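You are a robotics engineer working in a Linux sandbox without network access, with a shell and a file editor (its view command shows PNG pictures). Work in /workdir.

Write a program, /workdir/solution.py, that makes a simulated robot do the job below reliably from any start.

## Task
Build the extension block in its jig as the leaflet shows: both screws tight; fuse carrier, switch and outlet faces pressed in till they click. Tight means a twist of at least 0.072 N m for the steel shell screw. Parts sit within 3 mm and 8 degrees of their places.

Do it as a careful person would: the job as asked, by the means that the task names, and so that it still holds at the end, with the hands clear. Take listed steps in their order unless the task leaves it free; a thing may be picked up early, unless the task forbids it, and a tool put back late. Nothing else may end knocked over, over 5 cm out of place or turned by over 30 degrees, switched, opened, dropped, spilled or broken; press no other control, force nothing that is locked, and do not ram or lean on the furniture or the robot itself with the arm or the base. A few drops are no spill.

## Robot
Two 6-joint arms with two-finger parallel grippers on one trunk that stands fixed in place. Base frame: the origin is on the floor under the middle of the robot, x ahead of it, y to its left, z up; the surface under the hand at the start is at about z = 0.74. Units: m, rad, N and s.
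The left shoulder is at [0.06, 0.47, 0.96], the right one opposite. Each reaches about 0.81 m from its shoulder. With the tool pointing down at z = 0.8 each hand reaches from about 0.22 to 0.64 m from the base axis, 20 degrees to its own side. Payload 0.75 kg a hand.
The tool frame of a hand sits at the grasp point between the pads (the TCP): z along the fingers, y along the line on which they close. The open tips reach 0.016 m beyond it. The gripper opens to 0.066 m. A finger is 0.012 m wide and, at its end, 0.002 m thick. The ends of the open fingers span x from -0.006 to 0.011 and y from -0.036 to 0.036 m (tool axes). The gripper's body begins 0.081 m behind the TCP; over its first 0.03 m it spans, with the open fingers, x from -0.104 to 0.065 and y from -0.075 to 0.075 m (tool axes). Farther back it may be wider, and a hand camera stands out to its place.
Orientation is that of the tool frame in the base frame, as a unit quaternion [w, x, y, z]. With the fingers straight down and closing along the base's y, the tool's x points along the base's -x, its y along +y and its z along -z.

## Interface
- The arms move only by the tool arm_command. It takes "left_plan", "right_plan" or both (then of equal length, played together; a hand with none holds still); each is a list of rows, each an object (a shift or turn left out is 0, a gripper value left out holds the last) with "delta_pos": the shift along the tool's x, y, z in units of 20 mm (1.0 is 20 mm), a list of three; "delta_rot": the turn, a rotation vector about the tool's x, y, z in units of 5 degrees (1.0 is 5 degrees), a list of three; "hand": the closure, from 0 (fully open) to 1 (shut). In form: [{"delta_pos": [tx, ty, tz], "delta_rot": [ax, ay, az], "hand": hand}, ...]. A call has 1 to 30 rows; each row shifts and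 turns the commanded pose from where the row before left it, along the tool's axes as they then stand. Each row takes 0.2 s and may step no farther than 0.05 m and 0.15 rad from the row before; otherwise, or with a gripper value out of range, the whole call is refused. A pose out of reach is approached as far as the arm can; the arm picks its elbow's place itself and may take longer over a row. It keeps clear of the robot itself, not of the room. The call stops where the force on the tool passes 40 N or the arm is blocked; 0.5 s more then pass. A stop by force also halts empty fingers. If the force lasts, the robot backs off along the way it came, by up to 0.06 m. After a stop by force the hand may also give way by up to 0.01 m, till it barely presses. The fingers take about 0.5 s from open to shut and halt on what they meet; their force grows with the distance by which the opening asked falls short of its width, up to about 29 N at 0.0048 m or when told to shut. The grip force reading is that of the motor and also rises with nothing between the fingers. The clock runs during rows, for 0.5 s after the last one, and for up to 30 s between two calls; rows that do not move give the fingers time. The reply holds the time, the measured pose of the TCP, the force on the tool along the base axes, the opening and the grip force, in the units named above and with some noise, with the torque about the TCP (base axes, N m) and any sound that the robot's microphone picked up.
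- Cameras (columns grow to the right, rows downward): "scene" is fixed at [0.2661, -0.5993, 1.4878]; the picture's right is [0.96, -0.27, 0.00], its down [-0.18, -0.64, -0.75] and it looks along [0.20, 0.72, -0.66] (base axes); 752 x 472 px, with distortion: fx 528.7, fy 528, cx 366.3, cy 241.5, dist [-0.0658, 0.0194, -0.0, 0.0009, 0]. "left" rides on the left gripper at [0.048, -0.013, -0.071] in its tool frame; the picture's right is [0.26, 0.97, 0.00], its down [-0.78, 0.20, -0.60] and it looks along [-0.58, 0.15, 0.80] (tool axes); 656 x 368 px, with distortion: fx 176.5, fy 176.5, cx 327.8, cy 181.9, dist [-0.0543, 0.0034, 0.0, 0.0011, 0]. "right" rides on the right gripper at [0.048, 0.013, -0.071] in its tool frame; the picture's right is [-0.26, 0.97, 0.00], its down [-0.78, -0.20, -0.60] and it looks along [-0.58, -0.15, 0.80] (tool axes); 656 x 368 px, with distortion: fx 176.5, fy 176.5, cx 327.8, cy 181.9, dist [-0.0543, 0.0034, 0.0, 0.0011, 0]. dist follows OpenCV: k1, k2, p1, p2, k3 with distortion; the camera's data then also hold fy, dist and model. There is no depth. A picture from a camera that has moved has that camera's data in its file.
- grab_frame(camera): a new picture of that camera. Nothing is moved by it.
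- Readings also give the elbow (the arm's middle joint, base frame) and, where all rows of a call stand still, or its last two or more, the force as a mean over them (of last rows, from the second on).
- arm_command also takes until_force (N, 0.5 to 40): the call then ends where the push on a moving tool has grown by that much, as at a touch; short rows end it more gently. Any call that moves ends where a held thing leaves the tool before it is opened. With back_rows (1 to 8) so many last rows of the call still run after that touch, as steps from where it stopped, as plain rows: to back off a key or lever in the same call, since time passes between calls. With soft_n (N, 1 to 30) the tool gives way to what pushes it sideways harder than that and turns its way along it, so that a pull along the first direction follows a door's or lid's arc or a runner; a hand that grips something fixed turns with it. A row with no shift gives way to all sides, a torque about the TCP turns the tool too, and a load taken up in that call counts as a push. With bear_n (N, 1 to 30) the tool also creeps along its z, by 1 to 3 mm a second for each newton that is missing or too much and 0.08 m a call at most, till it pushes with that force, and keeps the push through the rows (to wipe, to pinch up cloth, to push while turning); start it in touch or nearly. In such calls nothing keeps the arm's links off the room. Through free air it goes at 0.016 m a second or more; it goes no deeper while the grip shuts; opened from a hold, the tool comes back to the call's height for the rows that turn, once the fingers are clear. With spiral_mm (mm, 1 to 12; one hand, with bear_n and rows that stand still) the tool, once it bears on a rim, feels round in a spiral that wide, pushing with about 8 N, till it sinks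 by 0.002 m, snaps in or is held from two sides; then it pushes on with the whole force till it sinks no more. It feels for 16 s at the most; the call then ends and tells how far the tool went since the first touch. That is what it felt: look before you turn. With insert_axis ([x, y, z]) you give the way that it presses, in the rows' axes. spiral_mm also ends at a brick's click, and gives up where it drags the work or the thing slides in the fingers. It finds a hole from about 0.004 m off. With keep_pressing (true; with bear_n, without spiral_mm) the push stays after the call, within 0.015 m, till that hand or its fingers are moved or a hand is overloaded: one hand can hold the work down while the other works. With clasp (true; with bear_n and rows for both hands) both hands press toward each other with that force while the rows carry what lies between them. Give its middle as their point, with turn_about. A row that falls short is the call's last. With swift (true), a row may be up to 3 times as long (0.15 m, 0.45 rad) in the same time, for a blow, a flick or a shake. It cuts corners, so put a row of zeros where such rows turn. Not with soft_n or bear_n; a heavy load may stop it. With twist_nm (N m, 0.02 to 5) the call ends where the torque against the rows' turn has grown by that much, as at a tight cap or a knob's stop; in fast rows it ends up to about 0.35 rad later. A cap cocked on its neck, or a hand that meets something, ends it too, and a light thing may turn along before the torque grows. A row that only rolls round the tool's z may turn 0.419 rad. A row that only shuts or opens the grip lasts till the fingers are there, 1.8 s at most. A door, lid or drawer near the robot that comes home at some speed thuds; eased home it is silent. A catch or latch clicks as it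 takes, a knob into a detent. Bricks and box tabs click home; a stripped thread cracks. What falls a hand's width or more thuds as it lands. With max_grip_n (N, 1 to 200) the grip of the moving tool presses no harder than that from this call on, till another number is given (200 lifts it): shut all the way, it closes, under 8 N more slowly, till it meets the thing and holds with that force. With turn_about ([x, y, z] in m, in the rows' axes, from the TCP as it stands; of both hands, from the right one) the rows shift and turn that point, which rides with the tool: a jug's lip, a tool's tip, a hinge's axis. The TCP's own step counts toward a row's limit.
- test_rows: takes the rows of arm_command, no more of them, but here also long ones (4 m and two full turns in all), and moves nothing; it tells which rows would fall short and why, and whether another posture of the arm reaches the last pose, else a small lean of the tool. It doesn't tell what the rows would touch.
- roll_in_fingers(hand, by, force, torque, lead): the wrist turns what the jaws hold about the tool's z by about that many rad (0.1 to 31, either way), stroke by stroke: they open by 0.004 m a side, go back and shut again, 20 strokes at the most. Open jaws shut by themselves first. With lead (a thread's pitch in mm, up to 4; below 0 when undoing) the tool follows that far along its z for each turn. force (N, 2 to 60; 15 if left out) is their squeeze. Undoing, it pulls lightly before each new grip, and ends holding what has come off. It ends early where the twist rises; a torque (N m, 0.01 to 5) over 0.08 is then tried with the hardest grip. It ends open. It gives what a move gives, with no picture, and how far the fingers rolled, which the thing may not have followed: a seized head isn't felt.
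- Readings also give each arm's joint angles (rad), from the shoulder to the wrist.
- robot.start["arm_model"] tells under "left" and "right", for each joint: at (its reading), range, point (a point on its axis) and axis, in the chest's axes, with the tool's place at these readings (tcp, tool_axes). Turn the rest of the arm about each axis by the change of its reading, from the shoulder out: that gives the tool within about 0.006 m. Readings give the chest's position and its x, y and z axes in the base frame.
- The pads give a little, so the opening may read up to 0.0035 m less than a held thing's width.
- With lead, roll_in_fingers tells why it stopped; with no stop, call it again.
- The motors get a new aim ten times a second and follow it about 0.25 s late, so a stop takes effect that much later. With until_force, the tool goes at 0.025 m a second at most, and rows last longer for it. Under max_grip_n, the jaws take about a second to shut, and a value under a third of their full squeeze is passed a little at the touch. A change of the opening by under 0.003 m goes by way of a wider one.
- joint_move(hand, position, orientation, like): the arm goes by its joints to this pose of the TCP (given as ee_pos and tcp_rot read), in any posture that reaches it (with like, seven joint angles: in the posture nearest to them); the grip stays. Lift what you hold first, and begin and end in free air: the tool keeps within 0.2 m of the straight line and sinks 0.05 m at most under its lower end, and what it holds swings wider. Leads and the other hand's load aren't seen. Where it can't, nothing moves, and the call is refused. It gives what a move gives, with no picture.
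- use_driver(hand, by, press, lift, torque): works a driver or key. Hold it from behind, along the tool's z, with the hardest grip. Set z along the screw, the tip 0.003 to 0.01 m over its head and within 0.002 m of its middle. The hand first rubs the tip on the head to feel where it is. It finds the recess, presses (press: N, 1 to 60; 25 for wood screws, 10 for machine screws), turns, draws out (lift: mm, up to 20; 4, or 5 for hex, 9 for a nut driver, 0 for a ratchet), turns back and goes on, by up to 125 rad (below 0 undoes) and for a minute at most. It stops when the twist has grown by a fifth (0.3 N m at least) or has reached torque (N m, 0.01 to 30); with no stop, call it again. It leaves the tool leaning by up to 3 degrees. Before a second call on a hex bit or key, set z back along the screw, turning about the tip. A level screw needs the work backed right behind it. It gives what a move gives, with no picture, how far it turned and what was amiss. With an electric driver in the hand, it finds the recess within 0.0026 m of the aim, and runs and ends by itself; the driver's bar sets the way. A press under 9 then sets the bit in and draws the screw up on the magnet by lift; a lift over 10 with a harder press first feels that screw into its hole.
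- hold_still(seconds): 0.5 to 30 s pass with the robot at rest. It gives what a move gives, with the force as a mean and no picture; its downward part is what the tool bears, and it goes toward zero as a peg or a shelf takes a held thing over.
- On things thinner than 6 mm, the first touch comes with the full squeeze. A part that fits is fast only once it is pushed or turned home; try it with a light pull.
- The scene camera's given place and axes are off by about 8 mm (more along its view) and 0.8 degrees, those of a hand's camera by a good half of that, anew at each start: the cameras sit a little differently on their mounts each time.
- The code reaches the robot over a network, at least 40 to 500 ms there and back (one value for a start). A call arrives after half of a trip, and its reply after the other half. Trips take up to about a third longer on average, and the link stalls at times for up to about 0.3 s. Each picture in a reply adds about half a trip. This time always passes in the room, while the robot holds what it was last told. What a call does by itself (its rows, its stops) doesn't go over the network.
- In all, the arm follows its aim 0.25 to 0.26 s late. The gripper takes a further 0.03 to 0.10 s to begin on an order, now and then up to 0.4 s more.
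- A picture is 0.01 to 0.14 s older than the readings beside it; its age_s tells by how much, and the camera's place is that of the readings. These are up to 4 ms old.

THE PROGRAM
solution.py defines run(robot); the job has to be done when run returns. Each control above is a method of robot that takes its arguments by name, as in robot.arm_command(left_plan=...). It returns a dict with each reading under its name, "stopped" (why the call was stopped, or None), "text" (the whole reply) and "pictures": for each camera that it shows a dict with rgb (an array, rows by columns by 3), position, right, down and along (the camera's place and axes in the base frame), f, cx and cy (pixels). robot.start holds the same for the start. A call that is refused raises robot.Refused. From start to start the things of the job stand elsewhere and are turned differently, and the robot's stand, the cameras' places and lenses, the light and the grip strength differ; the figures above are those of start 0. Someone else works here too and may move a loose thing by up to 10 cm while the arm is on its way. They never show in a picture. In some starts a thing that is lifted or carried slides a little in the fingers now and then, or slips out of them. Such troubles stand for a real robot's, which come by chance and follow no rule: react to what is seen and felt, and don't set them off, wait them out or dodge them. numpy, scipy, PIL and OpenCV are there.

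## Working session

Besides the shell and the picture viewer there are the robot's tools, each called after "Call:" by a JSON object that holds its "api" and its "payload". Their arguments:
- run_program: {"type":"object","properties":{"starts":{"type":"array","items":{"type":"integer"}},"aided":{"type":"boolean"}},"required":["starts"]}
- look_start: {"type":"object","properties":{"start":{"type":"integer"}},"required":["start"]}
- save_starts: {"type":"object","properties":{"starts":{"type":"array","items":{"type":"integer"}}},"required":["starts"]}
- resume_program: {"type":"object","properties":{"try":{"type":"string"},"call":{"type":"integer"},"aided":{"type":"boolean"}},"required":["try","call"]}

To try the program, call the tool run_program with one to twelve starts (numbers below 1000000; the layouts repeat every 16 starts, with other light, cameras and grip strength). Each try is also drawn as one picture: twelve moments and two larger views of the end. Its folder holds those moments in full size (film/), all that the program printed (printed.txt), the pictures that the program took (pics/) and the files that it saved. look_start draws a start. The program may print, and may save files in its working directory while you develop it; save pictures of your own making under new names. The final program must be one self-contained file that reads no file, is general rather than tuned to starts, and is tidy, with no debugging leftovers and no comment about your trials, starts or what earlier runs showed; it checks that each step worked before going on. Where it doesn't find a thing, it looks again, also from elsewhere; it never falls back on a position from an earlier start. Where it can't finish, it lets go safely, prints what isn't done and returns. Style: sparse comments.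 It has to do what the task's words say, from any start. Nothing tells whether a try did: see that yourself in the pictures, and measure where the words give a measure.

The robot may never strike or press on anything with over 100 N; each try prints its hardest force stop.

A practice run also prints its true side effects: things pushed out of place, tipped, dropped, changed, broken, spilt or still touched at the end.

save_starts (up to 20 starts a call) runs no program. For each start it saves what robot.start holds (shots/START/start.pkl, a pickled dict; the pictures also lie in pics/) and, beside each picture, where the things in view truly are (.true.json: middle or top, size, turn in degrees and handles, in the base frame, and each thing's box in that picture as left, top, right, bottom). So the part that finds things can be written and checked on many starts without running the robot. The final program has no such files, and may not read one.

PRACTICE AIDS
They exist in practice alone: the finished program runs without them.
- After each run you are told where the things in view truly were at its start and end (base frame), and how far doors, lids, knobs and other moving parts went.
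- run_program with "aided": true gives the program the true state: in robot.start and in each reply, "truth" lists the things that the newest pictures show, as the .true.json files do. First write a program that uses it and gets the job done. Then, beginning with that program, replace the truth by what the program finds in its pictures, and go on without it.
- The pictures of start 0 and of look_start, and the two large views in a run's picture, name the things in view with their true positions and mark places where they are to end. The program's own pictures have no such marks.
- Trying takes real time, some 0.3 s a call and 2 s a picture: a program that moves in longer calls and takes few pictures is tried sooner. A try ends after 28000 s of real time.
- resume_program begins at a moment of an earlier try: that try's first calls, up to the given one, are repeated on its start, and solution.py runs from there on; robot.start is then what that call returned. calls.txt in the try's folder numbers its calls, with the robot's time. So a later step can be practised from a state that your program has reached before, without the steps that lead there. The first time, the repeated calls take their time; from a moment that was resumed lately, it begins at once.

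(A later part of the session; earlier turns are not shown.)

```bash
cd /workdir; awk '/SEATED upper/{f=1} f' runs/021_start17/log.txt | grep -v 'look\|lower' | cut -c1-170 | head -75
```

```text
[452 824s c51] SEATED upper shell true [ 0. -0. 23.] yaw 0 tilt 0 z [16, 30] True
[452 824s c51] CHECKPOINT upper shell
[452 824s c51] plan screw 0.6
[452 824s c51] pick screw left cost 0.6 0.32 tilt 15.0 q [-1.09   1.053  0.787  0.015  1.04  -0.055]
[456 830s c51]   refit screw 0.98 0.41 0.57 [-0.6 -1.4 -0.1  0.1 -1.1 -6.1] err [ 0.  0. -0.] tilt 0/0 yaw -60/-30.0
[461 836s c51]   at [ -0.2  -2.4  -0.3 -10.9   3.4  -1.6]
[462 838s c51]   width 7.7 [  0.4  -3.5  -0.1 -13.8   3.1   2.6]
[467 845s c51] CHECKPOINT carried
[469 849s c51]    peck [-5.0, -0.0, 11.0, 0.0] -> [-5.7, 0.4, 9.3, 0.1] miss [-0.5, 0.3, -0.7, 0.1] -657.41 true z 9 c [-5, 0, 9] t 5
[470 852s c51]    peck [-5.0, -0.0, 9.0, 0.0] -> [-5.4, 0.3, 6.8, 0.3] miss [-0.8, 0.6, -1.6, 0.3] -658.28 true z 7 c [-5, 0, 7] t 5
[471 854s c51]    peck [-5.0, -0.0, 2.0, 0.0] -> [-4.7, -1.6, 0.8, -0.2] miss [-0.5, -0.5, -1.6, 0.1] -657.99 true z 0 c [-5, -2, 1] t 5
[472 857s c51]    peck [-5.0, -0.0, 2.0, 0.0] -> [-4.6, -0.2, 0.7, -0.2] miss [-0.2, -0.6, -1.6, 0.0] -658.44 true z 1 c [-5, -1, 1] t 5
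[475 859s c51]    felt [-0.8 -0.1 -0.2]
[475 859s c51]    landed [-3.7, 0.5, -0.4, -0.0] true z 0 c [-4, 0, 0] t 4
[476 859s c51]   seats [0.2 0. ] at [-4.1, -0.0, -0.0, -0.1] true z 0 c [-4, 0, 0] t 4
[477 862s c51]    peck [0.1, 0.9, -4.0, -0.0] -> [0.8, 2.9, -0.1, 0.2] miss [0.3, 0.8, -1.6, 0.2] -655.66 true z -1 c [1, 3, 0] t 6
[478 865s c51]    peck [0.1, 0.9, -4.0, -0.0] -> [0.8, 2.5, -0.3, 0.1] miss [0.9, 1.9, -1.6, 0.3] -656.23 true z -1 c [0, 2, 0] t 8
[479 868s c51]    peck [0.0, 0.8, -4.0, 0.1] -> [0.1, -0.5, -0.3, 0.1] miss [0.9, 0.9, -1.6, 0.2] -656.21 true z -1 c [-1, -1, 0] t 8
[480 870s c51]    peck [-0.0, 1.0, -4.0, 0.2] -> [-1.0, -1.2, -0.7, 0.1] miss [0.3, -0.6, -1.6, 0.2] -656.42 true z -1 c [-1, -1, 0] t 12
[481 873s c51]    peck [-0.0, 1.0, -4.0, 0.0] -> [1.0, 1.1, -0.9, 0.4] miss [1.0, -0.5, -1.6, 0.5] -658.66 true z -2 c [-1, 0, 0] t 21
[482 876s c51]    peck [-0.1, 1.0, -4.0, 0.0] -> [0.7, 0.3, -1.4, -0.2] miss [1.5, -1.0, -1.6, 0.3] -659.91 true z -2 c [-2, 0, 0] t 25
[483 876s c51]    sink 0 [1.4, 0.4, -2.2, 0.0] true z -2 c [-2, 0, -1] t 28
[484 878s c51]    sink 1 [-0.2, 1.1, -2.1, -0.5] true z -2 c [-2, 0, -1] t 29
[485 881s c51]    sink 2 [1.5, -0.5, -2.6, -0.1] true z -2 c [-1, -1, -1] t 31
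[486 883s c51]    sink 3 [1.8, 1.3, -2.9, -0.5] true z -3 c [-1, 1, -1] t 35
[487 885s c51]    sink 4 [0.6, -0.5, -4.6, -0.3] true z -3 c [-3, -1, -2] t 44
[488 886s c51]    sink 4 [2.2, -0.5, -6.1, -0.6] true z -4 c [-2, -1, -3] t 51
[489 887s c51]    sink 4 [4.0, -0.5, -8.0, -1.1] true z -4 c [-1, -1, -4] t 59
[490 888s c51]    sink 4 [5.0, -0.8, -10.3, -1.5] true z -4 c [0, -1, -5] t 67
[491 891s c51]    peck [-0.2, 1.1, -4.0, -0.0] -> [-0.7, 0.4, -6.1, -0.5] miss [1.2, -1.5, -1.6, -0.0] -659.58 true z 0 c [-6, 0, 0] t 68
[492 893s c51]    sink 0 [-1.3, -1.1, -12.2, -0.4] true z -6 c [-7, -2, -7] t 68
[492 893s c51] IN screw [-1.3, -1.1, -12.2, -0.4] true z -6 c [-7, -2, -7] t 68
[493 894s c52]    press 1 [-0.1, 0.2, -12.3, -0.3] true z -6 c [-6, 0, -7] t 68 False
[494 895s c52]    press 3 [-0.1, 0.2, -12.3, -0.3] true z -6 c [-6, 0, -7] t 69 False
[498 900s c52] DONE screw true [-106.   -0.   33.] yaw 59 tilt 79 z [25, 40] 0.6 0.31 0.17 [-0.8  0.7 -0.8 -0.7  0.5  0.5]
[504 912s c53]   find screw (0.78, 0.33, 0.42) err [-0.  1. -1.] tilt 81/79 yaw -90/-31.0
[510 924s c54]   find screw (1.08, 0.82, 0.18) err [ -0.  -1. -23.] tilt 180/79 yaw -165/-31.0
[510 924s c54] SEATED screw true [-106.   -0.   33.] yaw 59 tilt 79 z [25, 40] False
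[510 924s c54] TROUBLE the screw is not in its seat
[516 936s c55]   find screw (0.55, 0.19, 0.3) err [-3.  1. -2.] tilt 82/79 yaw -86/-31.0
[523 953s c57]   find screw (0.61, 0.21, 0.33) err [-2.  3. -8.] tilt 0/79 yaw 144/-31.0
[536 988s c62]   find screw (0.29, 0.14, 0.03) err [-192.   16.   13.] tilt 180/0 yaw 120/178.0
[542 1000s c64]   find screw (0.38, 0.22, 0.01) err [-213.   13.   -6.] tilt 81/0 yaw -180/178.0
[581 1083s c70]   find screw (0.53, 0.26, 0.16) err [  -3. -109.  -30.] tilt 82/79 yaw -179/-31.0
[581 1083s c71] plan screw 3.94
[581 1083s c71] pick screw right cost 3.94 1.07 tilt 37.5 q [ 0.694  1.048  0.96  -0.556  1.511  2.238]
[586 1098s c71]   refit screw 0.98 0.44 0.53 [-0.4  0.9 -0.1 -0.3 -1.  -7.5] err [-1. -0. -0.] tilt 0/0 yaw 159/178.0
[591 1104s c71]   at [-0.6  0.2  1.4  4.7 -4.8  0.6]
[592 1106s c71]   width 0.0 [-0.8  0.4  2.2  6.3 -6.9 -1.6]
[592 1106s c71] TROUBLE the screw is not held as it should be
[602 1129s c72]   find screw (0.77, 0.36, 0.38) err [-1.  0.  1.] tilt 81/80 yaw -72/-161.0
[608 1140s c74]   find screw (0.7, 0.28, 0.38) err [-1.  0.  1.] tilt 81/80 yaw -69/-161.0
[621 1170s c77]   find screw None None
[628 1187s c78]   find screw (0.77, 0.37, 0.36) err [-1.  1.  1.] tilt 81/80 yaw -71/-161.0
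[634 1201s c79]   find screw (0.8, 0.38, 0.39) err [-1.  1.  1.] tilt 81/80 yaw -70/-161.0
[634 1201s c79] plan screw 2.1
[634 1201s c79] pick screw left cost 2.1 2.1 tilt 0.03 q [-0.728  0.627  1.537 -0.001  0.978 -0.109]
[640 1215s c80]   refit screw 0.87 0.44 0.37 [-1.4  2.   0.  -0.1  0.1 -0.9] err [-4.  5. -8.] tilt 0/79 yaw 144/-31.0
[645 1221s c80]   at [ 0.1  1.2 -1.4 10.1  0.  -1.1]
[646 1223s c80]   width 2.6 [ 0.4  1.1 -1.5  7.6 -1.6 -5.4]
[646 1223s c80] TROUBLE the screw is not held as it should be
[649 1225s c80]    felt [ 0.  -0.2 -0.1]
[653 1232s c80] SKIPPED fit screw Skip() 
[653 1232s c80] plan screw 2.7
[653 1232s c80] pick screw left cost 2.7 2.43 tilt 14.84 q [-0.632  0.548  1.713 -0.318  0.766  1.261]
[657 1236s c80]   refit screw 0.17 0 -0.0 [0. 0. 0. 0. 0. 0.] err [-23.  -5.  15.] tilt 1/21 yaw 144/-171.0
[657 1236s c80] TROUBLE the screw is not where it was
[664 1252s c81]   find screw (1.21, 0.56, 0.69) err [-90. 378.  19.] tilt 0/80 yaw 14/-161.0
[664 1252s c81] plan screw inf
[664 1252s c83]   rest 6.82 5.92
[664 1252s c83] pick screw right cost 6.82 0.28 tilt 8.53 q [ 0.554  0.897  1.17  -0.163  1.11  -1.289]
[670 1268s c83]   refit screw 0.77 0.44 0.48 [ -0.    0.2   0.  -12.1  -9.7 -10.5] err [-1.  1.  1.] tilt 81/80 yaw 111/-161.0
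[675 1274s c83]   at [ 0.4  0.3 -0.3 -0.1  2.7 -4.2]
[676 1276s c83]   width 7.8 [-0.3  0.7  0.1 -1.7 11.4  0.8]
[688 1292s c83]    felt [-0.1  0.  -0.2]
```

```bash
cd /workdir; for s in 20 23 24 28 29 31; do echo == $s; awk '/SEATED upper/{f=1} /straddle/{f=0} f' runs/021_start$s/log.txt | grep 'pick\|seats\|IN\|TROUB\|SEATED\|SKIP' | cut -c1-150 | head -14; done
```

```text
== 20
[396 696s c42] SEATED upper shell true [ 1. -0. 23.] yaw 0 tilt 0 z [16, 30] True
[396 696s c42] CHECKPOINT upper shell
[396 696s c42] pick screw left cost 0.0 0.0 tilt 0.04 q [-1.198  0.888  1.098 -0.     1.155  1.954]
[413 732s c43] CHECKPOINT carried
[421 743s c43]   seats [-0.  -0.4] at [5.4, 1.5, -0.0, 0.1] true z 0 c [5, 2, 0] t 3
[440 780s c43]   seats [ 0.5 -0. ] at [4.6, 0.2, -0.0, -0.2] true z -4 c [3, 0, -3] t 11
[463 817s c43] TROUBLE the screw does not go in
[479 842s c44] pick screw right cost 1.8 0.56 tilt 30.05 q [ 0.576  0.668  1.651  0.413  1.217 -2.512]
[497 875s c44] CHECKPOINT carried
[507 892s c44]   seats [ 1.1 -0.7] at [3.9, -1.2, 0.0, -0.2] true z 0 c [2, -1, 0] t 3
[511 900s c44] IN screw [2.1, -1.1, -11.2, 0.2] true z -11 c [0, -1, -11] t 0
[517 906s c44] SEATED screw true [-100.   -1.   29.] yaw 257 tilt 0 z [19, 39] True
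[517 906s c44] CHECKPOINT screw
[517 906s c45] pick screw right cost 0.0 0.0 tilt 0.0 q [1.069 0.816 1.243 0.    1.082 2.109]
== 23
[419 880s c48] SEATED upper shell true [ 0. -0. 23.] yaw 0 tilt 0 z [16, 30] True
[419 880s c48] CHECKPOINT upper shell
[419 880s c48] pick screw right cost 1.77 0.54 tilt 29.98 q [ 0.618  0.686  1.611  0.462  1.195 -2.411]
[434 911s c48] CHECKPOINT carried
[441 923s c48]   seats [-0.5 -0.2] at [-1.9, -3.5, 0.0, -0.2] true z 0 c [0, -2, 0] t 1
[443 928s c48] IN screw [-1.9, -0.5, -11.1, 0.2] true z -11 c [0, 0, -11] t 0
[449 936s c49] SEATED screw true [-100.   -0.   29.] yaw 252 tilt 0 z [19, 39] True
[449 936s c49] CHECKPOINT screw
[449 936s c49] pick screw right cost 0.0 0.0 tilt 0.0 q [0.57  0.579 1.707 0.    0.855 2.138]
[464 966s c49] CHECKPOINT carried
[472 979s c49]   seats [0.4 0.9] at [4.3, 3.8, -0.0, 0.3] true z 0 c [3, 4, 0] t 2
[475 985s c49] IN screw [-0.3, -0.4, -11.3, -0.2] true z -11 c [0, 0, -11] t 0
[481 993s c49] SEATED screw true [79. -0. 29.] yaw 108 tilt 0 z [19, 39] True
[481 993s c49] CHECKPOINT screw
== 24
[475 929s c53] SEATED upper shell true [-1.  1. 26.] yaw 0 tilt 1 z [16, 35] True
[475 929s c53] CHECKPOINT upper shell
[475 929s c53] pick screw right cost 3.3 1.07 tilt 37.47 q [ 0.312  0.694  1.657  0.847  0.944 -2.074]
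[495 964s c54] CHECKPOINT carried
[511 989s c54] IN screw [-5.0, -1.1, -14.8, 0.1] true z -10 c [0, 0, -10] t 0
[517 996s c54] SEATED screw true [-100.    1.   29.] yaw 90 tilt 0 z [19, 39] True
[517 996s c54] CHECKPOINT screw
[517 996s c54] pick screw right cost 0.0 0.0 tilt 0.09 q [ 0.593  0.569  1.73  -0.001  0.842  1.454]
[535 1027s c55] CHECKPOINT carried
[542 1038s c55]   seats [ 0.4 -0.2] at [4.5, 0.1, -0.0, 0.0] true z 0 c [3, -1, 0] t 2
[551 1057s c55] IN screw [1.5, 1.4, -11.2, -0.5] true z -11 c [0, 1, -11] t 0
[557 1064s c55] SEATED screw true [79.  1. 29.] yaw 145 tilt 0 z [19, 39] True
[557 1064s c55] CHECKPOINT screw
== 28
[684 1390s c121] SEATED upper shell true [-1. -0. 23.] yaw 0 tilt 0 z [16, 30] True
[684 1390s c121] CHECKPOINT upper shell
[708 1420s c122] pick screw left cost 0.65 0.37 tilt 15.0 q [-1.091  1.062  0.771  0.014  1.048 -0.051]
[722 1440s c122] CHECKPOINT carried
[729 1451s c122]   seats [0.  0.6] at [2.1, 2.5, -0.0, -0.0] true z 0 c [2, 2, 0] t 2
[731 1456s c122] IN screw [0.4, 0.7, -10.1, -0.3] true z -10 c [0, 0, -10] t 2
[737 1463s c122] SEATED screw true [-100.   -0.   29.] yaw 91 tilt 0 z [19, 39] True
[737 1463s c122] CHECKPOINT screw
[737 1463s c122] pick screw right cost 0.0 0.0 tilt 0.03 q [0.583 0.699 1.469 0.001 0.974 2.394]
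[753 1489s c123] CHECKPOINT carried
[762 1503s c123]   seats [-0.3  0.3] at [3.2, 5.6, -0.0, 0.4] true z 0 c [4, 7, 0] t 3
[765 1509s c123] IN screw [0.2, -0.6, -11.5, -0.2] true z -11 c [0, 0, -11] t 0
[771 1517s c123] SEATED screw true [79. -0. 29.] yaw -81 tilt 0 z [19, 39] True
[771 1517s c123] CHECKPOINT screw
== 29
[466 989s c45] SEATED upper shell true [ 1.  1. 23.] yaw 0 tilt 0 z [16, 30] True
[466 989s c45] CHECKPOINT upper shell
[466 989s c45] pick screw left cost 0.0 0.0 tilt 0.0 q [-0.625  0.389  2.07   0.     0.683 -2.215]
[482 1022s c45] CHECKPOINT carried
[489 1034s c45]   seats [ 0.2 -0. ] at [6.2, 2.4, 0.0, 0.2] true z 0 c [5, 2, 0] t 3
[521 1098s c46] IN screw [7.9, 1.5, -14.6, 0.1] true z -4 c [-1, 2, -7] t 80
[541 1149s c48] SEATED screw true [-100.    1.   33.] yaw 258 tilt 81 z [26, 41] False
[541 1149s c48] TROUBLE the screw is not in its seat
[566 1221s c58] pick screw right cost 1.41 1.24 tilt 15.01 q [ 0.49   1.147  0.649 -0.269  1.345 -1.545]
[594 1280s c59] pick screw left cost 3.04 0.27 tilt 7.5 q [-0.969  0.778  1.312 -0.121  1.126  2.209]
[609 1317s c60] CHECKPOINT carried
[619 1335s c60]   seats [0.  1.3] at [0.4, -5.0, 0.0, -0.0] true z 0 c [1, -4, 0] t 2
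[636 1363s c60] IN screw [-1.4, -8.2, -13.5, 0.3] true z -14 c [-1, -13, -12] t 33
[655 1408s c63] SEATED screw true [-112.    2.   24.] yaw 197 tilt 0 z [14, 34] False
== 31
[487 926s c50] SEATED upper shell true [ 0.  1. 23.] yaw 0 tilt 0 z [16, 30] True
[487 926s c50] CHECKPOINT upper shell
[511 957s c50] pick screw left cost 3.27 1.62 tilt 37.52 q [-1.019  1.168  0.675 -0.012  0.644  0.02 ]
[525 981s c51] CHECKPOINT carried
[534 995s c51]   seats [ 0.3 -0.8] at [-0.8, 3.9, -0.0, 0.3] true z 0 c [-1, 6, 0] t 0
[538 1004s c51] IN screw [-0.7, -1.4, -11.0, -0.0] true z -11 c [0, 0, -11] t 0
[544 1012s c51] SEATED screw true [-100.   -0.   29.] yaw 114 tilt 0 z [19, 39] True
[544 1012s c51] CHECKPOINT screw
[544 1012s c51] pick screw right cost 0.0 0.0 tilt 0.0 q [0.639 0.701 1.463 0.    0.977 1.154]
[560 1044s c51] CHECKPOINT carried
[567 1055s c52]   seats [-0.2 -0.2] at [5.2, 0.6, -0.0, 0.1] true z 0 c [5, 2, 0] t 3
[570 1061s c52] IN screw [-0.3, -0.4, -11.4, -0.7] true z -11 c [0, 0, -11] t 0
[576 1069s c52] SEATED screw true [79.  0. 29.] yaw -17 tilt 0 z [19, 39] True
[576 1069s c52] CHECKPOINT screw
```

```bash
cd /workdir; for d in runs/019* runs/020* runs/021*; do awk -v d=$d '/pick /{k=($5=="screw")} /SEATED upper/{f=1} f&&k&&/ peck /{last=$0; s=""} f&&k&&/ sink /{gsub(/[\[\],]/,""); s=s" "$8"(t"$NF")"} f&&/IN screw/{n=split(last,a,"->"); print substr(d,6), substr(a[2],1,26), s}' $d/log.txt; done | cut -c1-200; awk '/SEATED upper/{f=1} f' runs/021_start20/log.txt | grep -v 'look\|lower' | cut -c1-150 | sed -n 14,62p
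```

```text
019_start9  [0.7, -0.4, -2.5, -0.0] m  -10.0(t6)
020_start0  [-2.0, -1.4, -5.2, -0.4]   -9.6(t0) -10.1(t1)
020_start0  [-2.3, 1.0, -1.5, -0.3] m  -1.4(t9) -1.4(t9) -5.3(t8) -8.9(t8) -12.0(t2)
020_start10  [1.2, 0.7, -3.2, 0.1] mis  -5.6(t36) -9.8(t37)
020_start10  [-0.1, 0.2, -3.3, -0.1] m  -3.7(t2) -3.5(t1) -3.4(t1) -6.9(t1) -11.2(t0)
020_start14  [1.2, 0.3, -2.9, 0.1] mis  -3.0(t1) -2.9(t1) -6.4(t1) -10.7(t0)
020_start14  [0.2, 0.7, -3.2, -0.0] mi  -6.6(t2) -10.5(t1)
020_start5  [0.1, 0.2, -4.0, 0.0] mis  -8.9(t2) -11.5(t0)
020_start5  [-1.8, 0.4, -1.9, 0.1] mi  -5.9(t12) -8.9(t12) -10.8(t12)
020_start9  [-0.4, 1.1, -2.5, -0.1] m  -3.6(t2) -6.0(t2) -9.0(t2) -11.1(t0)
020_start9  [-0.2, -0.7, -5.0, 0.0] m  -11.0(t0)
021_start17  [-0.7, 0.4, -6.1, -0.5] m  -12.2(t68)
021_start20  [2.8, -2.0, -5.4, 0.2] mi  -7.9(t2) -11.2(t0)
021_start20  [-0.3, 0.4, -5.3, 0.1] mi  -11.2(t0)
021_start23  [-2.0, -0.9, -7.2, 0.2] m  -11.1(t0)
021_start23  [0.3, 0.8, -4.0, 0.1] mis  -7.3(t1) -11.3(t0)
021_start24  [-3.5, -2.6, 1.3, 0.0] mi  -8.1(t1) -8.5(t1) -14.8(t0)
021_start24  [-0.3, -0.2, -3.2, -0.1]   -3.6(t2) -3.4(t3) -3.2(t3) -3.5(t3) 0.1(t3) -3.6(t4) -6.9(t4) -11.2(t0)
021_start28  [0.7, 0.5, -5.0, -0.3] mi  -10.1(t2)
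021_start28  [-0.1, 0.0, -4.6, -0.1] m  -9.2(t4) -11.5(t0)
021_start29  [4.4, -1.0, -1.0, 0.1] mi 
021_start29  [0.0, -5.9, 0.8, 0.4] mis 
021_start31  [-0.0, -0.8, -4.4, 0.2] m  -8.6(t1) -11.0(t0)
021_start31  [0.3, -0.8, -5.4, -0.3] m  -9.5(t1) -11.4(t0)
[421 743s c43]   seats [-0.  -0.4] at [5.4, 1.5, -0.0, 0.1] true z 0 c [5, 2, 0] t 3
[422 746s c43]    peck [-0.1, -0.1, -4.0, 0.0] -> [-0.1, -0.4, -0.0, 0.0] miss [-0.0, -0.9, -1.7, 0.0] -805.37 true z -1 c [0, 0, 0] t 4
[423 748s c43]    peck [-0.2, 0.2, -4.0, 0.0] -> [0.2, -0.6, -0.2, -0.3] miss [0.3, -1.5, -1.7, -0.2] -804.92 true z -1 c [0, 0, 0] t 7
[424 751s c43]    peck [-0.2, 0.3, -4.0, -0.1] -> [0.2, 1.2, -0.2, -0.1] miss [0.6, -0.8, -1.7, -0.2] -805.29 true z -1 c [-1, 1, 0] t 8
[425 753s c43]    peck [-0.4, 0.2, -4.0, -0.1] -> [-0.5, 0.0, -0.1, -0.1] miss [0.5, -0.9, -1.7, -0.2] -805.03 true z -1 c [-2, -1, 0] t 9
[426 756s c43]    peck [1.7, 0.6, -4.0, -0.0] -> [0.3, 0.8, -0.4, 0.0] miss [-0.5, -0.8, -1.7, -0.2] -803.98 true z -1 c [-1, 0, 0] t 10
[427 759s c43]    peck [1.7, 0.6, -4.0, -0.0] -> [2.3, -0.1, -0.9, -0.1] miss [-0.1, -1.3, -1.7, -0.3] -804.39 true z -1 c [1, -1, 0] t 10
[428 761s c43]    peck [1.7, 0.6, -4.0, 0.1] -> [1.4, 0.2, -0.8, 0.2] miss [-0.3, -1.7, -1.7, -0.3] -804.46 true z -1 c [0, 0, 0] t 11
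[429 764s c43]    peck [1.8, 0.9, -4.0, 0.0] -> [2.1, 1.1, -0.4, -0.0] miss [-0.0, -1.5, -1.7, -0.3] -804.09 true z -1 c [1, 1, 0] t 11
[430 766s c43]    peck [0.6, 0.3, -4.0, 0.0] -> [0.5, 0.8, -0.5, -0.0] miss [-0.0, -1.2, -1.7, -0.3] -803.7 true z -1 c [-1, 0, 0] t 11
[431 769s c43]    peck [-0.9, 0.1, -4.0, 0.1] -> [-1.1, 0.9, -0.4, 0.2] miss [-0.2, -0.6, -1.7, -0.2] -803.13 true z -1 c [-3, 0, 0] t 11
[432 772s c43]    peck [5.0, 0.0, 11.0, 0.0] -> [3.9, -1.8, 8.7, -0.3] miss [-0.8, -1.3, -0.9, -0.2] -802.97 true z 8 c [3, -2, 9] t 11
[433 774s c43]    peck [5.0, 0.0, 9.0, 0.0] -> [5.4, 0.9, 9.5, -0.1] miss [-0.6, -0.7, -0.7, -0.3] -802.23 true z 9 c [4, 0, 10] t 10
[434 776s c43]    peck [5.0, 0.0, 2.0, 0.0] -> [4.8, -0.9, 2.5, -0.1] miss [-0.7, -1.3, -0.7, -0.3] -803.16 true z 2 c [4, -1, 3] t 11
[439 780s c43]    felt [-1.9 -2.9 -0.7 -0.7 -0.1]
[439 780s c43]    landed [5.0, 0.2, -3.9, -0.2] true z -4 c [3, 0, -3] t 11
[440 780s c43]   seats [ 0.5 -0. ] at [4.6, 0.2, -0.0, -0.2] true z -4 c [3, 0, -3] t 11
[441 783s c43]    peck [2.1, 0.8, -4.0, -0.0] -> [3.3, 2.2, 3.1, 0.2] miss [0.2, -0.3, -0.7, -0.2] -802.51 true z -1 c [2, 1, 0] t 14
[442 786s c43]    peck [5.0, 0.0, 11.0, 0.0] -> [3.9, -1.4, 9.6, -0.6] miss [-0.8, -1.1, -0.6, -0.4] -802.47 true z 5 c [3, -2, 6] t 15
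[443 788s c43]    peck [5.0, 0.0, 9.0, 0.0] -> [4.8, 0.6, 8.9, 0.4] miss [-0.9, -0.7, -0.6, -0.2] -801.98 true z 5 c [3, 0, 6] t 15
[444 791s c43]    peck [5.0, 0.0, 2.0, 0.0] -> [4.8, -0.5, 2.3, -0.1] miss [-1.1, -1.1, -0.6, -0.2] -802.56 true z -2 c [3, -1, -1] t 15
[452 797s c43]    felt [-1.1 -2.6 -1.5 -2.1 -1.2 -0.9 -0.7 -0.2]
[452 797s c43]    landed [3.3, 0.6, -8.0, 0.1] true z -12 c [2, 0, -11] t 15
[454 798s c43]    sink 0 [3.0, 0.6, -7.8, 0.4] true z -12 c [2, 0, -11] t 15
[455 800s c43]    sink 1 [2.5, 1.4, -7.5, 0.2] true z -12 c [1, 1, -11] t 14
[456 802s c43]    sink 2 [2.6, 0.4, -7.7, 0.2] true z -12 c [2, 0, -11] t 14
[457 804s c43]    sink 3 [2.9, 1.7, -7.5, 0.2] true z -12 c [2, 2, -11] t 14
[458 806s c43]    sink 4 [2.0, 1.2, -7.7, 0.3] true z -12 c [1, 1, -11] t 12
[459 808s c43]    sink 5 [2.8, 0.1, -7.0, 0.2] true z -12 c [2, 0, -11] t 12
[460 810s c43]    sink 6 [2.0, 1.8, -6.9, 0.2] true z -11 c [1, 1, -10] t 12
[461 813s c43]    sink 7 [2.7, 0.1, -7.1, 0.1] true z -12 c [1, 0, -11] t 12
[462 815s c43]    sink 8 [2.8, 1.0, -7.1, 0.1] true z -12 c [2, 1, -10] t 12
[463 817s c43]    sink 9 [1.9, 1.2, -6.9, 0.3] true z -11 c [1, 1, -10] t 12
[463 817s c43] TROUBLE the screw does not go in
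[476 838s c43]    felt [-0.  -0.1 -0.1]
[476 838s c43] set down screw [   0. -105.    0.] [ 0.6 -2.   4.5 -9.9 -4.9  2. ] 4
[479 842s c44]    err [-1. -0. -0.] tilt 0/0 yaw 90/165.0
[479 842s c44] plan screw 1.8
[479 842s c44] pick screw right cost 1.8 0.56 tilt 30.05 q [ 0.576  0.668  1.651  0.413  1.217 -2.512]
[485 856s c44]   refit screw 1.06 0.49 0.57 [ 1.   0.2  0.  -0.6  0.4 -3.9] err [-0.  1. -0.] tilt 0/0 yaw 14/-90.0
[490 862s c44]   at [-0.8 -0.1 -0.4 -5.2  1.6 -5.1]
[491 863s c44]   width 7.6 [ -1.3  -0.5  -0.5  -8.6   2.  -10.3]
[497 875s c44] CHECKPOINT carried
[498 877s c44]    peck [4.3, -2.5, 11.0, 0.0] -> [5.9, -3.9, 6.6, 0.1] miss [1.2, -1.0, -1.6, 0.1] 1001.28 true z 6 c [5, -3, 7] t 3
[499 880s c44]    peck [4.3, -2.5, 9.0, 0.0] -> [4.6, -2.7, 4.8, 0.1] miss [1.4, -1.2, -3.2, 0.2] 1001.6 true z 5 c [4, -2, 5] t 3
[500 882s c44]    peck [4.3, -2.5, 2.0, 0.0] -> [2.9, -1.3, 2.7, -0.2] miss [0.4, -0.3, -3.2, 0.0] 1002.2 true z 2 c [2, -1, 3] t 3
[501 884s c44]    peck [4.3, -2.5, 2.0, 0.0] -> [5.4, -4.5, 0.1, 0.5] miss [1.1, -1.8, -3.2, 0.4] 1001.39 true z 0 c [4, -4, 0] t 3
[502 887s c44]    peck [4.3, -2.5, 2.0, 0.0] -> [4.9, -3.9, 0.2, 0.1] miss [1.6, -2.8, -3.2, 0.5] 1002.03 true z 0 c [4, -3, 0] t 2
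[503 889s c44]    peck [4.3, -2.5, 2.0, 0.0] -> [4.4, -1.6, 0.6, -0.3] miss [1.6, -2.2, -3.2, 0.3] 1001.14 true z 0 c [3, -1, 0] t 3
```

```bash
cd /workdir; for d in runs/020* runs/021*; do awk -v d=$d '/pick /{k=($5=="screw"); n=0} /SEATED upper/{f=1} f&&k&&/ landed /{n++; print substr(d,6), n, $7, $10,$11,$NF}' $d/log.txt; done | awk '{printf "%s | ", $0} END{print ""}'; awk '/SEATED upper/{f=1} f' runs/021_start24/log.txt | grep -v 'look\|lower' | cut -c1-150 | sed -n 8,28p; for s in 20 23 31; do awk '/pick outlet/{f=1} /TIGHT/{g=1} f&&g' runs/021_start$s/log.txt | grep 'IN \|press\|>>\|top\|SEATED\|TROUB' | cut -c1-130 | head -24; echo; done
```

```text
020_start0 1 -1.9, z 0 1 | 020_start0 1 0.1, z 0 1 | 020_start10 1 0.6, z 0 2 | 020_start10 2 -1.0, z -1 15 | 020_start10 1 1.5, z 0 1 | 020_start10 2 0.1, z 0 4 | 020_start10 1 0.4, z 0 2 | 020_start14 1 -2.0, z 0 0 | 020_start14 1 -0.9, z 0 2 | 020_start5 1 -0.3, z 0 2 | 020_start5 1 -0.3, z 0 1 | 020_start5 2 -0.2, z -1 9 | 020_start9 1 -0.2, z 0 2 | 020_start9 1 -1.3, z 0 3 | 021_start17 1 -0.4, z 0 4 | 021_start20 1 -1.2, z 0 3 | 021_start20 2 -3.9, z -4 11 | 021_start20 3 -8.0, z -12 15 | 021_start20 1 0.2, z 0 3 | 021_start20 1 -1.1, z 0 1 | 021_start23 1 0.6, z 0 1 | 021_start23 1 -0.5, z 0 2 | 021_start24 1 -7.9, z -3 1 | 021_start24 1 -0.3, z 0 2 | 021_start28 1 -0.3, z 0 1 | 021_start28 1 -0.7, z 0 3 | 021_start29 1 0.1, z 0 2 | 021_start29 2 -14.3, z -4 80 | 021_start29 1 0.2, z 0 1 | 021_start29 2 -13.9, z -14 33 | 021_start31 1 -0.7, z 0 0 | 021_start31 1 -0.4, z 0 3 | 
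[490 954s c54]   width 7.6 [ 1.3  0.4  2.1  2.5 -6.7  7.9]
[495 964s c54] CHECKPOINT carried
[497 968s c54]    peck [-4.3, -2.5, 11.0, 0.0] -> [-5.5, -4.2, 7.0, -0.2] miss [-0.9, -1.2, -1.6, -0.2] 1045.73 true z 11 c [-2, -2, 12] t 2
[498 971s c54]    peck [-4.3, -2.5, 9.0, 0.0] -> [-6.9, -4.4, 0.4, 0.1] miss [-2.8, -2.6, -3.2, -0.1] 1046.44 true z 5 c [-3, -3, 5] t 2
[499 974s c54]    peck [-4.3, -2.5, 2.0, 0.0] -> [-2.0, -0.4, 1.9, 0.1] miss [-1.2, -1.1, -3.2, -0.0] 1046.72 true z 6 c [1, 2, 7] t 1
[500 976s c54]    peck [-4.3, -2.5, 2.0, 0.0] -> [-3.5, -2.6, 1.3, 0.0] miss [-0.7, -1.2, -3.2, 0.0] 1046.28 true z 6 c [0, -1, 6] t 2
[507 983s c54]    felt [-1.4 -0.4 -2.  -2.  -2.4 -0.9 -0.2]
[507 983s c54]    landed [-2.5, -2.3, -7.9, -0.4] true z -3 c [1, -1, -3] t 1
[509 984s c54]    sink 0 [-0.8, -1.0, -8.1, 0.2] true z -3 c [2, 0, -3] t 1
[510 986s c54]    sink 1 [-2.3, 0.6, -8.5, 0.4] true z -4 c [0, 1, -4] t 1
[511 989s c54]    sink 2 [-5.0, -1.1, -14.8, 0.1] true z -10 c [0, 0, -10] t 0
[511 989s c54] IN screw [-5.0, -1.1, -14.8, 0.1] true z -10 c [0, 0, -10] t 0
[512 990s c54]    press 1 [-4.4, -0.2, -15.9, 0.1] true z -11 c [0, 0, -11] t 0 False
[513 992s c54]    press 3 [-4.0, -0.1, -16.1, 0.2] true z -11 c [1, 0, -11] t 0 False
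[517 996s c54] DONE screw true [-100.    1.   29.] yaw 90 tilt 0 z [19, 39] 0.82 0.34 0.44 [ 0.3 -0.7 -0.5  0.2  1.  -0.2]
[517 996s c54] SEATED screw true [-100.    1.   29.] yaw 90 tilt 0 z [19, 39] True
[517 996s c54] CHECKPOINT screw
[517 996s c54] plan screw 0.0
[517 996s c54] pick screw right cost 0.0 0.0 tilt 0.09 q [ 0.593  0.569  1.73  -0.001  0.842  1.454]
[521 1005s c55]   refit screw 0.98 0.48 0.47 [ 5.6  1.2 -0.   0.4 -0.5  3.9] err [-1.  1.  0.] tilt 0/0 yaw 131/-86.0
[525 1009s c55]   refit screw 0.89 0.42 0.43 [-0.4 -0.1 -0.  -0.1 -0.4 -0. ] err [-2.  1.  0.] tilt 0/0 yaw 131/-86.0
[810 1533s c48] IN outlet face [0.0, 0.4, -3.5, 0.1] true z -4 c [-1, 1, -4] t 1
[811 1534s c48]    >> arm_command  heard: snap
[811 1534s c48]    press 3 [-0.4, 0.5, -5.7, -0.1] true z -6 c [-1, 1, -6] t 0 True
[814 1539s c48] SEATED outlet face true [-72.   1.  30.] yaw 180 tilt 0 z [24, 36] True
[839 1576s c49] IN outlet face [-0.8, -0.6, -4.5, 0.2] true z -5 c [-1, 0, -5] t 0
[840 1577s c49]    >> arm_command  heard: snap
[840 1577s c49]    press 3 [-1.0, -0.4, -5.7, 0.2] true z -6 c [-1, 0, -6] t 0 True
[843 1582s c49] SEATED outlet face true [-39.  -0.  30.] yaw 0 tilt 0 z [24, 36] True
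[874 1640s c50]    >> arm_command  heard: snap
[874 1640s c50] IN outlet face [-2.0, -1.1, -5.1, 0.2] true z -6 c [-2, 0, -6] t 0
[875 1640s c50]    >> arm_command  heard: pop
[886 1653s c50]    >> arm_command  heard: snap
[886 1653s c50]   top 4 [-0.3  0.6  1.5] true [-4. -0. 30.] yaw 180 tilt 0 z [24, 36] True
[887 1655s c50] SEATED outlet face true [-4. -0. 30.] yaw 180 tilt 0 z [24, 36] True
[896 1664s c50]   top 4 [-0.9  1.2  1. ] true [-4. -0. 30.] yaw 180 tilt 0 z [24, 36] False
[897 1664s c50]   top 7 [-0.8  1.1  1. ] true [-4. -0. 30.] yaw 180 tilt 0 z [24, 36] False
[898 1665s c50]   top 10 [-0.8  1.   0.9] true [-5. -0. 30.] yaw 180 tilt 0 z [24, 36] False
[899 1666s c50]   top 14 [-0.9  1.   0.9] true [-5. -1. 30.] yaw 180 tilt 0 z [24, 36] False
[900 1667s c50]   top 18 [-0.9  0.9  0.9] true [-5. -1. 30.] yaw 180 tilt 0 z [24, 36] False
[910 1679s c50]   top 4 [-1.   1.5  0.5] true [-73.   0.  30.] yaw 180 tilt 0 z [24, 36] False
[911 1680s c50]   top 7 [-1.   1.5  0.5] true [-73.   0.  30.] yaw 180 tilt 0 z [24, 36] False
[912 1681s c50]   top 10 [-1.   1.5  0.4] true [-73.   0.  30.] yaw 180 tilt 0 z [24, 36] False
[913 1682s c50]   top 14 [-1.   1.4  0.4] true [-73.   0.  30.] yaw 180 tilt 0 z [24, 36] False
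[914 1682s c50]   top 18 [-1.   1.4  0.3] true [-73.   0.  30.] yaw 180 tilt 0 z [24, 36] False

[735 1646s c53] IN outlet face [-0.2, -0.0, -4.6, 0.1] true z -5 c [-2, 0, -5] t 0
[736 1648s c53]    >> arm_command  heard: snap
[736 1648s c53]    press 3 [0.1, 0.6, -5.5, 0.1] true z -6 c [-2, 0, -6] t 0 True
[739 1653s c53] SEATED outlet face true [-73.  -0.  30.] yaw 0 tilt 0 z [24, 36] True
[765 1696s c53] IN outlet face [-0.0, 2.0, -3.2, 0.0] true z -6 c [-1, 0, -4] t 8
[766 1698s c53]    press 3 [-0.0, 1.9, -4.9, -0.1] true z -6 c [-1, 0, -5] t 5 False
[767 1699s c53]    press 6 [-0.1, 1.8, -6.1, 0.1] true z -6 c [-1, 0, -5] t 3 False
[768 1700s c53]    press 9 [-0.2, 1.9, -6.2, 0.0] true z -6 c [-1, 0, -5] t 3 False
[780 1717s c53]    >> arm_command  heard: snap
[780 1717s c53]   top 4 [ 0.4 -1.4  1. ] true [-39.  -0.  30.] yaw 0 tilt 0 z [24, 36] True
[781 1719s c53] SEATED outlet face true [-38.  -0.  30.] yaw 0 tilt 0 z [24, 36] True
[813 1779s c54] IN outlet face [2.5, 0.3, -3.9, 0.3] true z -5 c [1, 0, -5] t 0
[814 1781s c54]    >> arm_command  heard: snap
[814 1781s c54]    press 3 [2.9, -0.5, -5.0, 0.2] true z -6 c [1, 0, -6] t 0 True
[815 1782s c54]    >> arm_command  heard: pop
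[826 1798s c54]    >> arm_command  heard: snap
[826 1798s c54]   top 4 [0.4 0.7 1.9] true [-4. -0. 30.] yaw 0 tilt 0 z [24, 36] True
[827 1800s c54] SEATED outlet face true [-4. -0. 30.] yaw 0 tilt 0 z [24, 36] True
[836 1812s c55]   top 4 [-0.9 -0.5  1.4] true [-38.  -0.  30.] yaw 0 tilt 0 z [24, 36] False
[837 1814s c55]   top 7 [-0.9 -0.5  1.4] true [-38.  -0.  30.] yaw 0 tilt 0 z [24, 36] False
[838 1815s c55]   top 10 [-0.9 -0.4  1.4] true [-38.  -0.  30.] yaw 0 tilt 0 z [24, 36] False
[839 1816s c55]   top 14 [-0.9 -0.4  1.4] true [-38.  -0.  30.] yaw 0 tilt 0 z [24, 36] False
[840 1817s c55]   top 18 [-0.8 -0.2  1.4] true [-38.  -0.  30.] yaw 0 tilt 0 z [24, 36] False
[850 1831s c55]   top 4 [0.7 1.1 1.7] true [-4. -0. 30.] yaw 0 tilt 0 z [24, 36] False

[830 1690s c55] IN outlet face [-0.0, 0.3, -4.4, 0.0] true z -5 c [-1, 0, -5] t 1
[831 1692s c55]    press 3 [-0.1, 0.8, -5.8, 0.0] true z -6 c [-1, 1, -6] t 1 False
[832 1693s c55]    >> arm_command  heard: snap
[832 1693s c55]    press 6 [-0.1, 1.2, -5.7, -0.1] true z -6 c [-1, 1, -6] t 1 True
[833 1694s c55]    >> arm_command  heard: pop
[844 1709s c55]    >> arm_command  heard: snap
[844 1709s c55]   top 4 [-1.5  1.6  0.8] true [-72.   1.  30.] yaw 180 tilt 0 z [24, 36] True
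[845 1711s c55] SEATED outlet face true [-72.   1.  30.] yaw 180 tilt 0 z [24, 36] True
[854 1722s c55]   top 4 [-1.4  0.8  0.5] true [-72.   1.  30.] yaw 180 tilt 0 z [24, 36] False
[855 1723s c55]   top 7 [-1.4  0.8  0.5] true [-72.   1.  30.] yaw 180 tilt 0 z [24, 36] False
[856 1724s c55]   top 10 [-1.4  0.8  0.4] true [-72.   1.  30.] yaw 180 tilt 0 z [24, 36] False
[857 1725s c55]   top 14 [-1.3  0.8  0.3] true [-72.   1.  30.] yaw 180 tilt 0 z [24, 36] False
[858 1726s c55]   top 18 [-1.2  0.8  0.2] true [-72.   1.  30.] yaw 180 tilt 0 z [24, 36] False
[868 1740s c56]   top 4 [ 0.1  1.2 -0.8] true [28. -0. 18.] yaw 180 tilt 0 z [3, 33] False
[869 1741s c56]   top 7 [ 0.3  1.2 -1. ] true [28. -0. 18.] yaw 180 tilt 0 z [3, 33] False
[870 1742s c56]   top 10 [ 0.4  1.2 -1.1] true [28. -0. 18.] yaw 180 tilt 0 z [3, 33] False
[871 1743s c56]   top 14 [ 0.5  1.2 -1.2] true [28. -0. 18.] yaw 180 tilt 0 z [3, 33] False
[872 1744s c56]   top 18 [ 0.5  1.  -1.3] true [28. -0. 18.] yaw 180 tilt 0 z [3, 33] False
[882 1762s c56]   top 4 [ 1.  -1.   1.8] true [56. -0. 19.] yaw -1 tilt 0 z [3, 35] False
[883 1763s c56]   top 7 [ 1.  -0.9  1.7] true [56. -0. 19.] yaw -1 tilt 0 z [3, 35] False
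[884 1764s c56]   top 10 [ 1.1 -0.9  1.7] true [56. -0. 19.] yaw -1 tilt 0 z [3, 35] False
[885 1765s c56]   top 14 [ 1.2 -0.9  1.5] true [56. -0. 19.] yaw -1 tilt 0 z [3, 35] False
[886 1766s c56]   top 18 [ 1.3 -0.9  1.3] true [56. -0. 19.] yaw -1 tilt 0 z [3, 35] False
[913 1811s c57] IN outlet face [0.5, 0.7, -4.0, 0.1] true z -5 c [0, 0, -5] t 2
```

```bash
cd /workdir; sed -n 215,393p src/55_finding.py
```

```text
            yield pose(R, np.r_[centre[:2], max(centre[2], self.resting(kind, R, centre))] - R @ kind.middle)

    def identify(self, kind, views, spot, loose=False, misses=()):
        """The best pose for a part of the kind near the spot, or None; poses at which a grip has failed count less."""
        points = spot + lattice([kind.size * .4 / MM] * 2 + [0], kind.size * .4 / MM)
        sights = [view.sees(points).mean() ** 2 / norm(view.T[:3, 3] - spot) for view in views]
        views = [views[k] for k in np.argsort(sights)[::-1] if sights[k] > .1][:7]
        if len(views) < 2:
            return None

        def rate(T, flat):
            found = self.weigh(kind, T, flat, views if kind is SCREW else views[:4])
            found.worth -= .08 * sum(norm(apply(found.T, kind.middle) - miss) < .005 for miss in misses)
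            return found

        best = best_of([rate(T, flat) for T, flat in self.guesses(kind, views, spot, loose)])
        if best and .35 < best.worth < 1.25 and kind is not UPPER:
            centre = apply(best.T, kind.middle)
            best = best_of([best] + [rate(T, True) for T in self.flat_guesses(kind, views[:3], centre)])
            propped = loose or abs(inside_board(apply(inv(self.jig), centre))) < kind.size / 2
            for _ in range(2):
                if propped and best.worth < 1.12 and kind is not SCREW:
                    best = best_of([best] + [rate(T, False) for T in self.leaning_guesses(kind, best.T)])
        if best and self.walls().distances(apply(best.T, kind.middle[None])).min() > .004 + .1 * kind.size:
            return best

    def walls(self, parts=()):
        return Obstacles([b for b in self.furniture() if b.name in ('leaflet', 'neighbour')] + [p.block() for p in parts]
                         + [block(self.home, (-770, BENCH_END), (-400, 400), (-12, 40))])

    def screened(self, kind, views, others, spot=None):
        """The views without what could be taken for the kind, unless it lies under the spot."""
        solids = [solid for part in others for solid in part.solids() if part.kind is kind or kind in (SLEEVE, SCREW)]
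        if kind in (UPPER, SLEEVE, SCREW):
            solids += [apply(self.jig, solid * MM) for solid in (slab(220, 56, 6, 0, 18), box(-100, 0, 10, 10, 0, 27),
                                                                 box(79, 0, 10, 10, 0, 27))]
        solids += [apply(self.jig, LABEL * MM)] * (kind is SCREW)
        if spot is not None:
            solids = [solid for solid in solids if not ((solid.min(0) < spot) & (spot < solid.max(0)))[:2].all()]
        tall = [apply(frame, solid * MM) for frame, x, y in ((self.jig, 237, -107), (self.home, 334, 24))
                for solid in (box(x, y, 30, 30, 0, 58), box(x, y, 32, 32, 108, 208))]
        views = [masked(masked(view, solids), tall, True) for view in views]
        for view in views:
            view.board = inv(self.jig)
        return views

    def detect(self, kind, views, others, count, loose=False, margin=-12):
        """The likeliest parts of a kind in the views, the best first."""
        cell = 2 if kind is SCREW else 4
        xs, ys = (np.arange(low - margin, high + margin, cell) for low, high in AREA)
        ground = apply(self.home, np.stack([*np.meshgrid(xs, ys), np.zeros((len(ys), len(xs)))], -1) * MM)
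        ground[..., 2] -= BOARD_THICKNESS * MM * (inside_board(apply(inv(self.jig), ground)) < 0)
        views, found = self.screened(kind, views, others), []
        heights = {SCREW: (.004, .017), UPPER: (.011, .022)}.get(kind, (.012,)) + (.025, .034) * loose
        layers = [peaks(kind, presence(kind, views, ground + Z * h), cell * MM) for h in heights]
        score, layer = np.max(layers, 0), np.argmax(layers, 0)
        walls = self.walls(others)
        for _ in range(count + 10):
            peak = np.unravel_index(score.argmax(), score.shape)
            spot = ground[peak] + Z * heights[layer[peak]]
            if score[peak] < .05 or sum(f.worth > kind.sure for f in found) >= count or len(found) > count + 3:
                break
            score[norm(ground - ground[peak]) < .008 + .25 * kind.size] = 0
            best = self.identify(kind, views, spot, loose) if walls.distances(spot[None]).min() > -.002 else None
            if best:
                found.append(best)
            if best and best.worth > kind.sure - .25:
                views = [masked(view, Part(kind, best.T).solids()) for view in views]
                score[norm((ground - apply(best.T, kind.middle))[..., :2]) < .5 * kind.size] = 0
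        return sorted(found, key=lambda f: -f.worth)

    def shell(self):
        return CLOSED if any(part.kind is UPPER and part.seat is not None for part in self.parts) else LOWER

    def look(self, arm, exact=False, again=False):
        """A close picture, in which the board, or the shell alone, tells where the hand truly is."""
        view = arm.look()
        if arm.part:
            arm.part.T = view.tool @ inv(arm.part.grip)
        clear = [masked(view, [solid for part in self.parts if part.kind is not UPPER or part.seat is None
                               for solid in part.solids()])]
        shell, pivot, T = self.shell(), apply(inv(self.jig), apply(view.tool, .02 * Z)), self.jig
        exact = exact and len(shell.edges(T, clear[0]).points) > 150
        if not (exact and again):
            T = fit([MAT_SHAPE], T, clear, (2, 2, 1.2, .25, .25, .25), (8, 5), pivot=pivot).T
            found = fit([MAT_SHAPE, shell], T, clear, (1.5, 1.5, 1, .2, .2, .2), (4, 3, 2), pivot=pivot)
            T = found.T
        if exact:
            shifts = lattice((2, 2, 1) if again else (6, 6, 2), 1)
            T = shifted(T, shifts[(edge_match(shell, T, clear, shifts, 1., 200) - (norm(shifts) / .04) ** 2).argmax()])
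            found = fit([shell], T, clear, (2, 2, 2, .6, .6, .6), (3, 2, 1.5, 1.5, 1.2), pivot=pivot)
            T = found.T
        arm.correct(wrap(inverse(arm.side, self.jig @ inv(T) @ view.tool) - view.read_q))
        before = view.tool  #D
        arm.locate(view)
        note('   look', found.score, int(found.count), (gap(before, view.tool) * 1e3).round(1))  #D
        picture(view, [(MAT_SHAPE, self.jig), (shell, self.jig)], 'look')  #D
        return view

    def others(self, part):
        return [other for other in self.parts if other is not part]

    def inspect(self, spot, reach, distances):
        """Pictures of a spot's surroundings from three sides."""
        arm = self.nearest_arm(spot)
        points = np.r_[spot[:2], self.jig[2, 3] + .008] + lattice((reach, reach, 0), reach / 2)
        return [self.look(arm) for _ in self.tour(arm, points, 3, distances, .03)]

    def examine(self, part, spot, loose):
        """Identifies the part from close by; a doubtful fit gets more pictures."""
        kind, views = part.kind, []
        spot = np.r_[spot[:2], min(spot[2], self.jig[2, 3] + .025)]
        for _ in range(2):
            views += self.inspect(spot, 400 * kind.size + 8, (.12 + .3 * kind.size, .17 + .3 * kind.size))
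            found = self.identify(kind, self.screened(kind, views, self.others(part), spot), spot, loose, part.misses)
            note('  find', kind.name, found and (found.worth, found.score, found.colour), found and DEV.robot.err(kind, found.T))  #D
            [picture(view, [(kind.shape, found.T)], 'find') for view in views[-3:] if found]  #D
            if not found:
                break
            spot = apply(found.T, kind.middle)
            if not kind.sure - .35 < found.worth < kind.sure - .05:
                break
        return found, views

    def find(self, part, views=(), spots=None):
        """Looks for a part until close pictures confirm it: where it was, then around there, then everywhere."""
        kind, views, loose = part.kind, list(views), not views
        spots, tried, fits = [part.centre] if spots is None else spots, [], []
        for scope in 'near', 'wide', None:
            for spot in spots:
                found, close = self.examine(part, spot, loose)
                if found and found.worth > kind.sure - .13:
                    return part.place(found.T)
                views, tried, fits = views + close, tried + [spot], fits + [found] * bool(found)
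            if scope == 'near':
                views += self.inspect(part.centre, 120, (.17, .28))
            elif fits and best_of(fits).worth > kind.sure - .25:
                break
            elif scope == 'wide':
                views = [self.look(arm) for arm in self.arms.values() for _ in self.tour_half(arm)]
            spots = [apply(found.T, kind.middle) for found in self.detect(kind, views, self.others(part), 1, loose, 0)
                     if found.worth > kind.sure - .45] if scope else []
            spots = [spot for spot in spots if all(norm(spot - old) > .008 for old in tried)][:2 + (scope == 'wide')]
        if not fits or best_of(fits).worth < kind.sure - .35:
            raise Trouble(f'the {kind.name} was not found')
        part.place(best_of(fits).T)

    def take_stock(self):
        doubts = []
        for kind in FACE, FUSE, SWITCH, STRIP, UPPER, SLEEVE, SCREW:
            count = len(kind.seats)
            found = self.detect(kind, self.views, self.parts, count)
            spare = [apply(f.T, kind.middle) for f in found[count:count + 2]]
            for k in range(count):
                part = Part(kind, found[k].T if k < len(found) else self.jig @ at(*FREE_MIDDLE))
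                self.parts.append(part)
                note('stock', kind.name, k < len(found) and (round(found[k].worth, 2), found[k].flat), DEV.robot.err(kind, part.T))  #D
                if k >= len(found) or found[k].worth < kind.sure or part.T[2, 2] < .99:
                    doubts.append((part, [part.centre] + spare))
        for view in self.views:
            view.cache.clear()
        for part, spots in doubts:
            with contextlib.suppress(Trouble):
                self.find(part, self.views, spots)
        self.views = []

    def review(self, parts):
        """Looks whether the loose parts still lie where they did, and finds those that don't."""
        loose, views = [part for part in parts if part.seat is None], []
        for arm in self.arms.values():
            points = np.array([part.centre for part in loose if self.nearest_arm(part.centre) is arm])
            if len(points):
                views += [self.look(arm) for _ in self.tour(arm, points, min(1 + len(points) // 2, 3), (.18, .3), .04)]
        for part in loose:
            seen = agreement(part.kind, part.T, self.screened(part.kind, views, self.others(part), part.centre))[0]
            note('review', part.kind.name, seen, DEV.robot.err(part.kind, part.T))  #D
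            if seen < .12:
                with contextlib.suppress(Trouble):
                    self.find(part)
```

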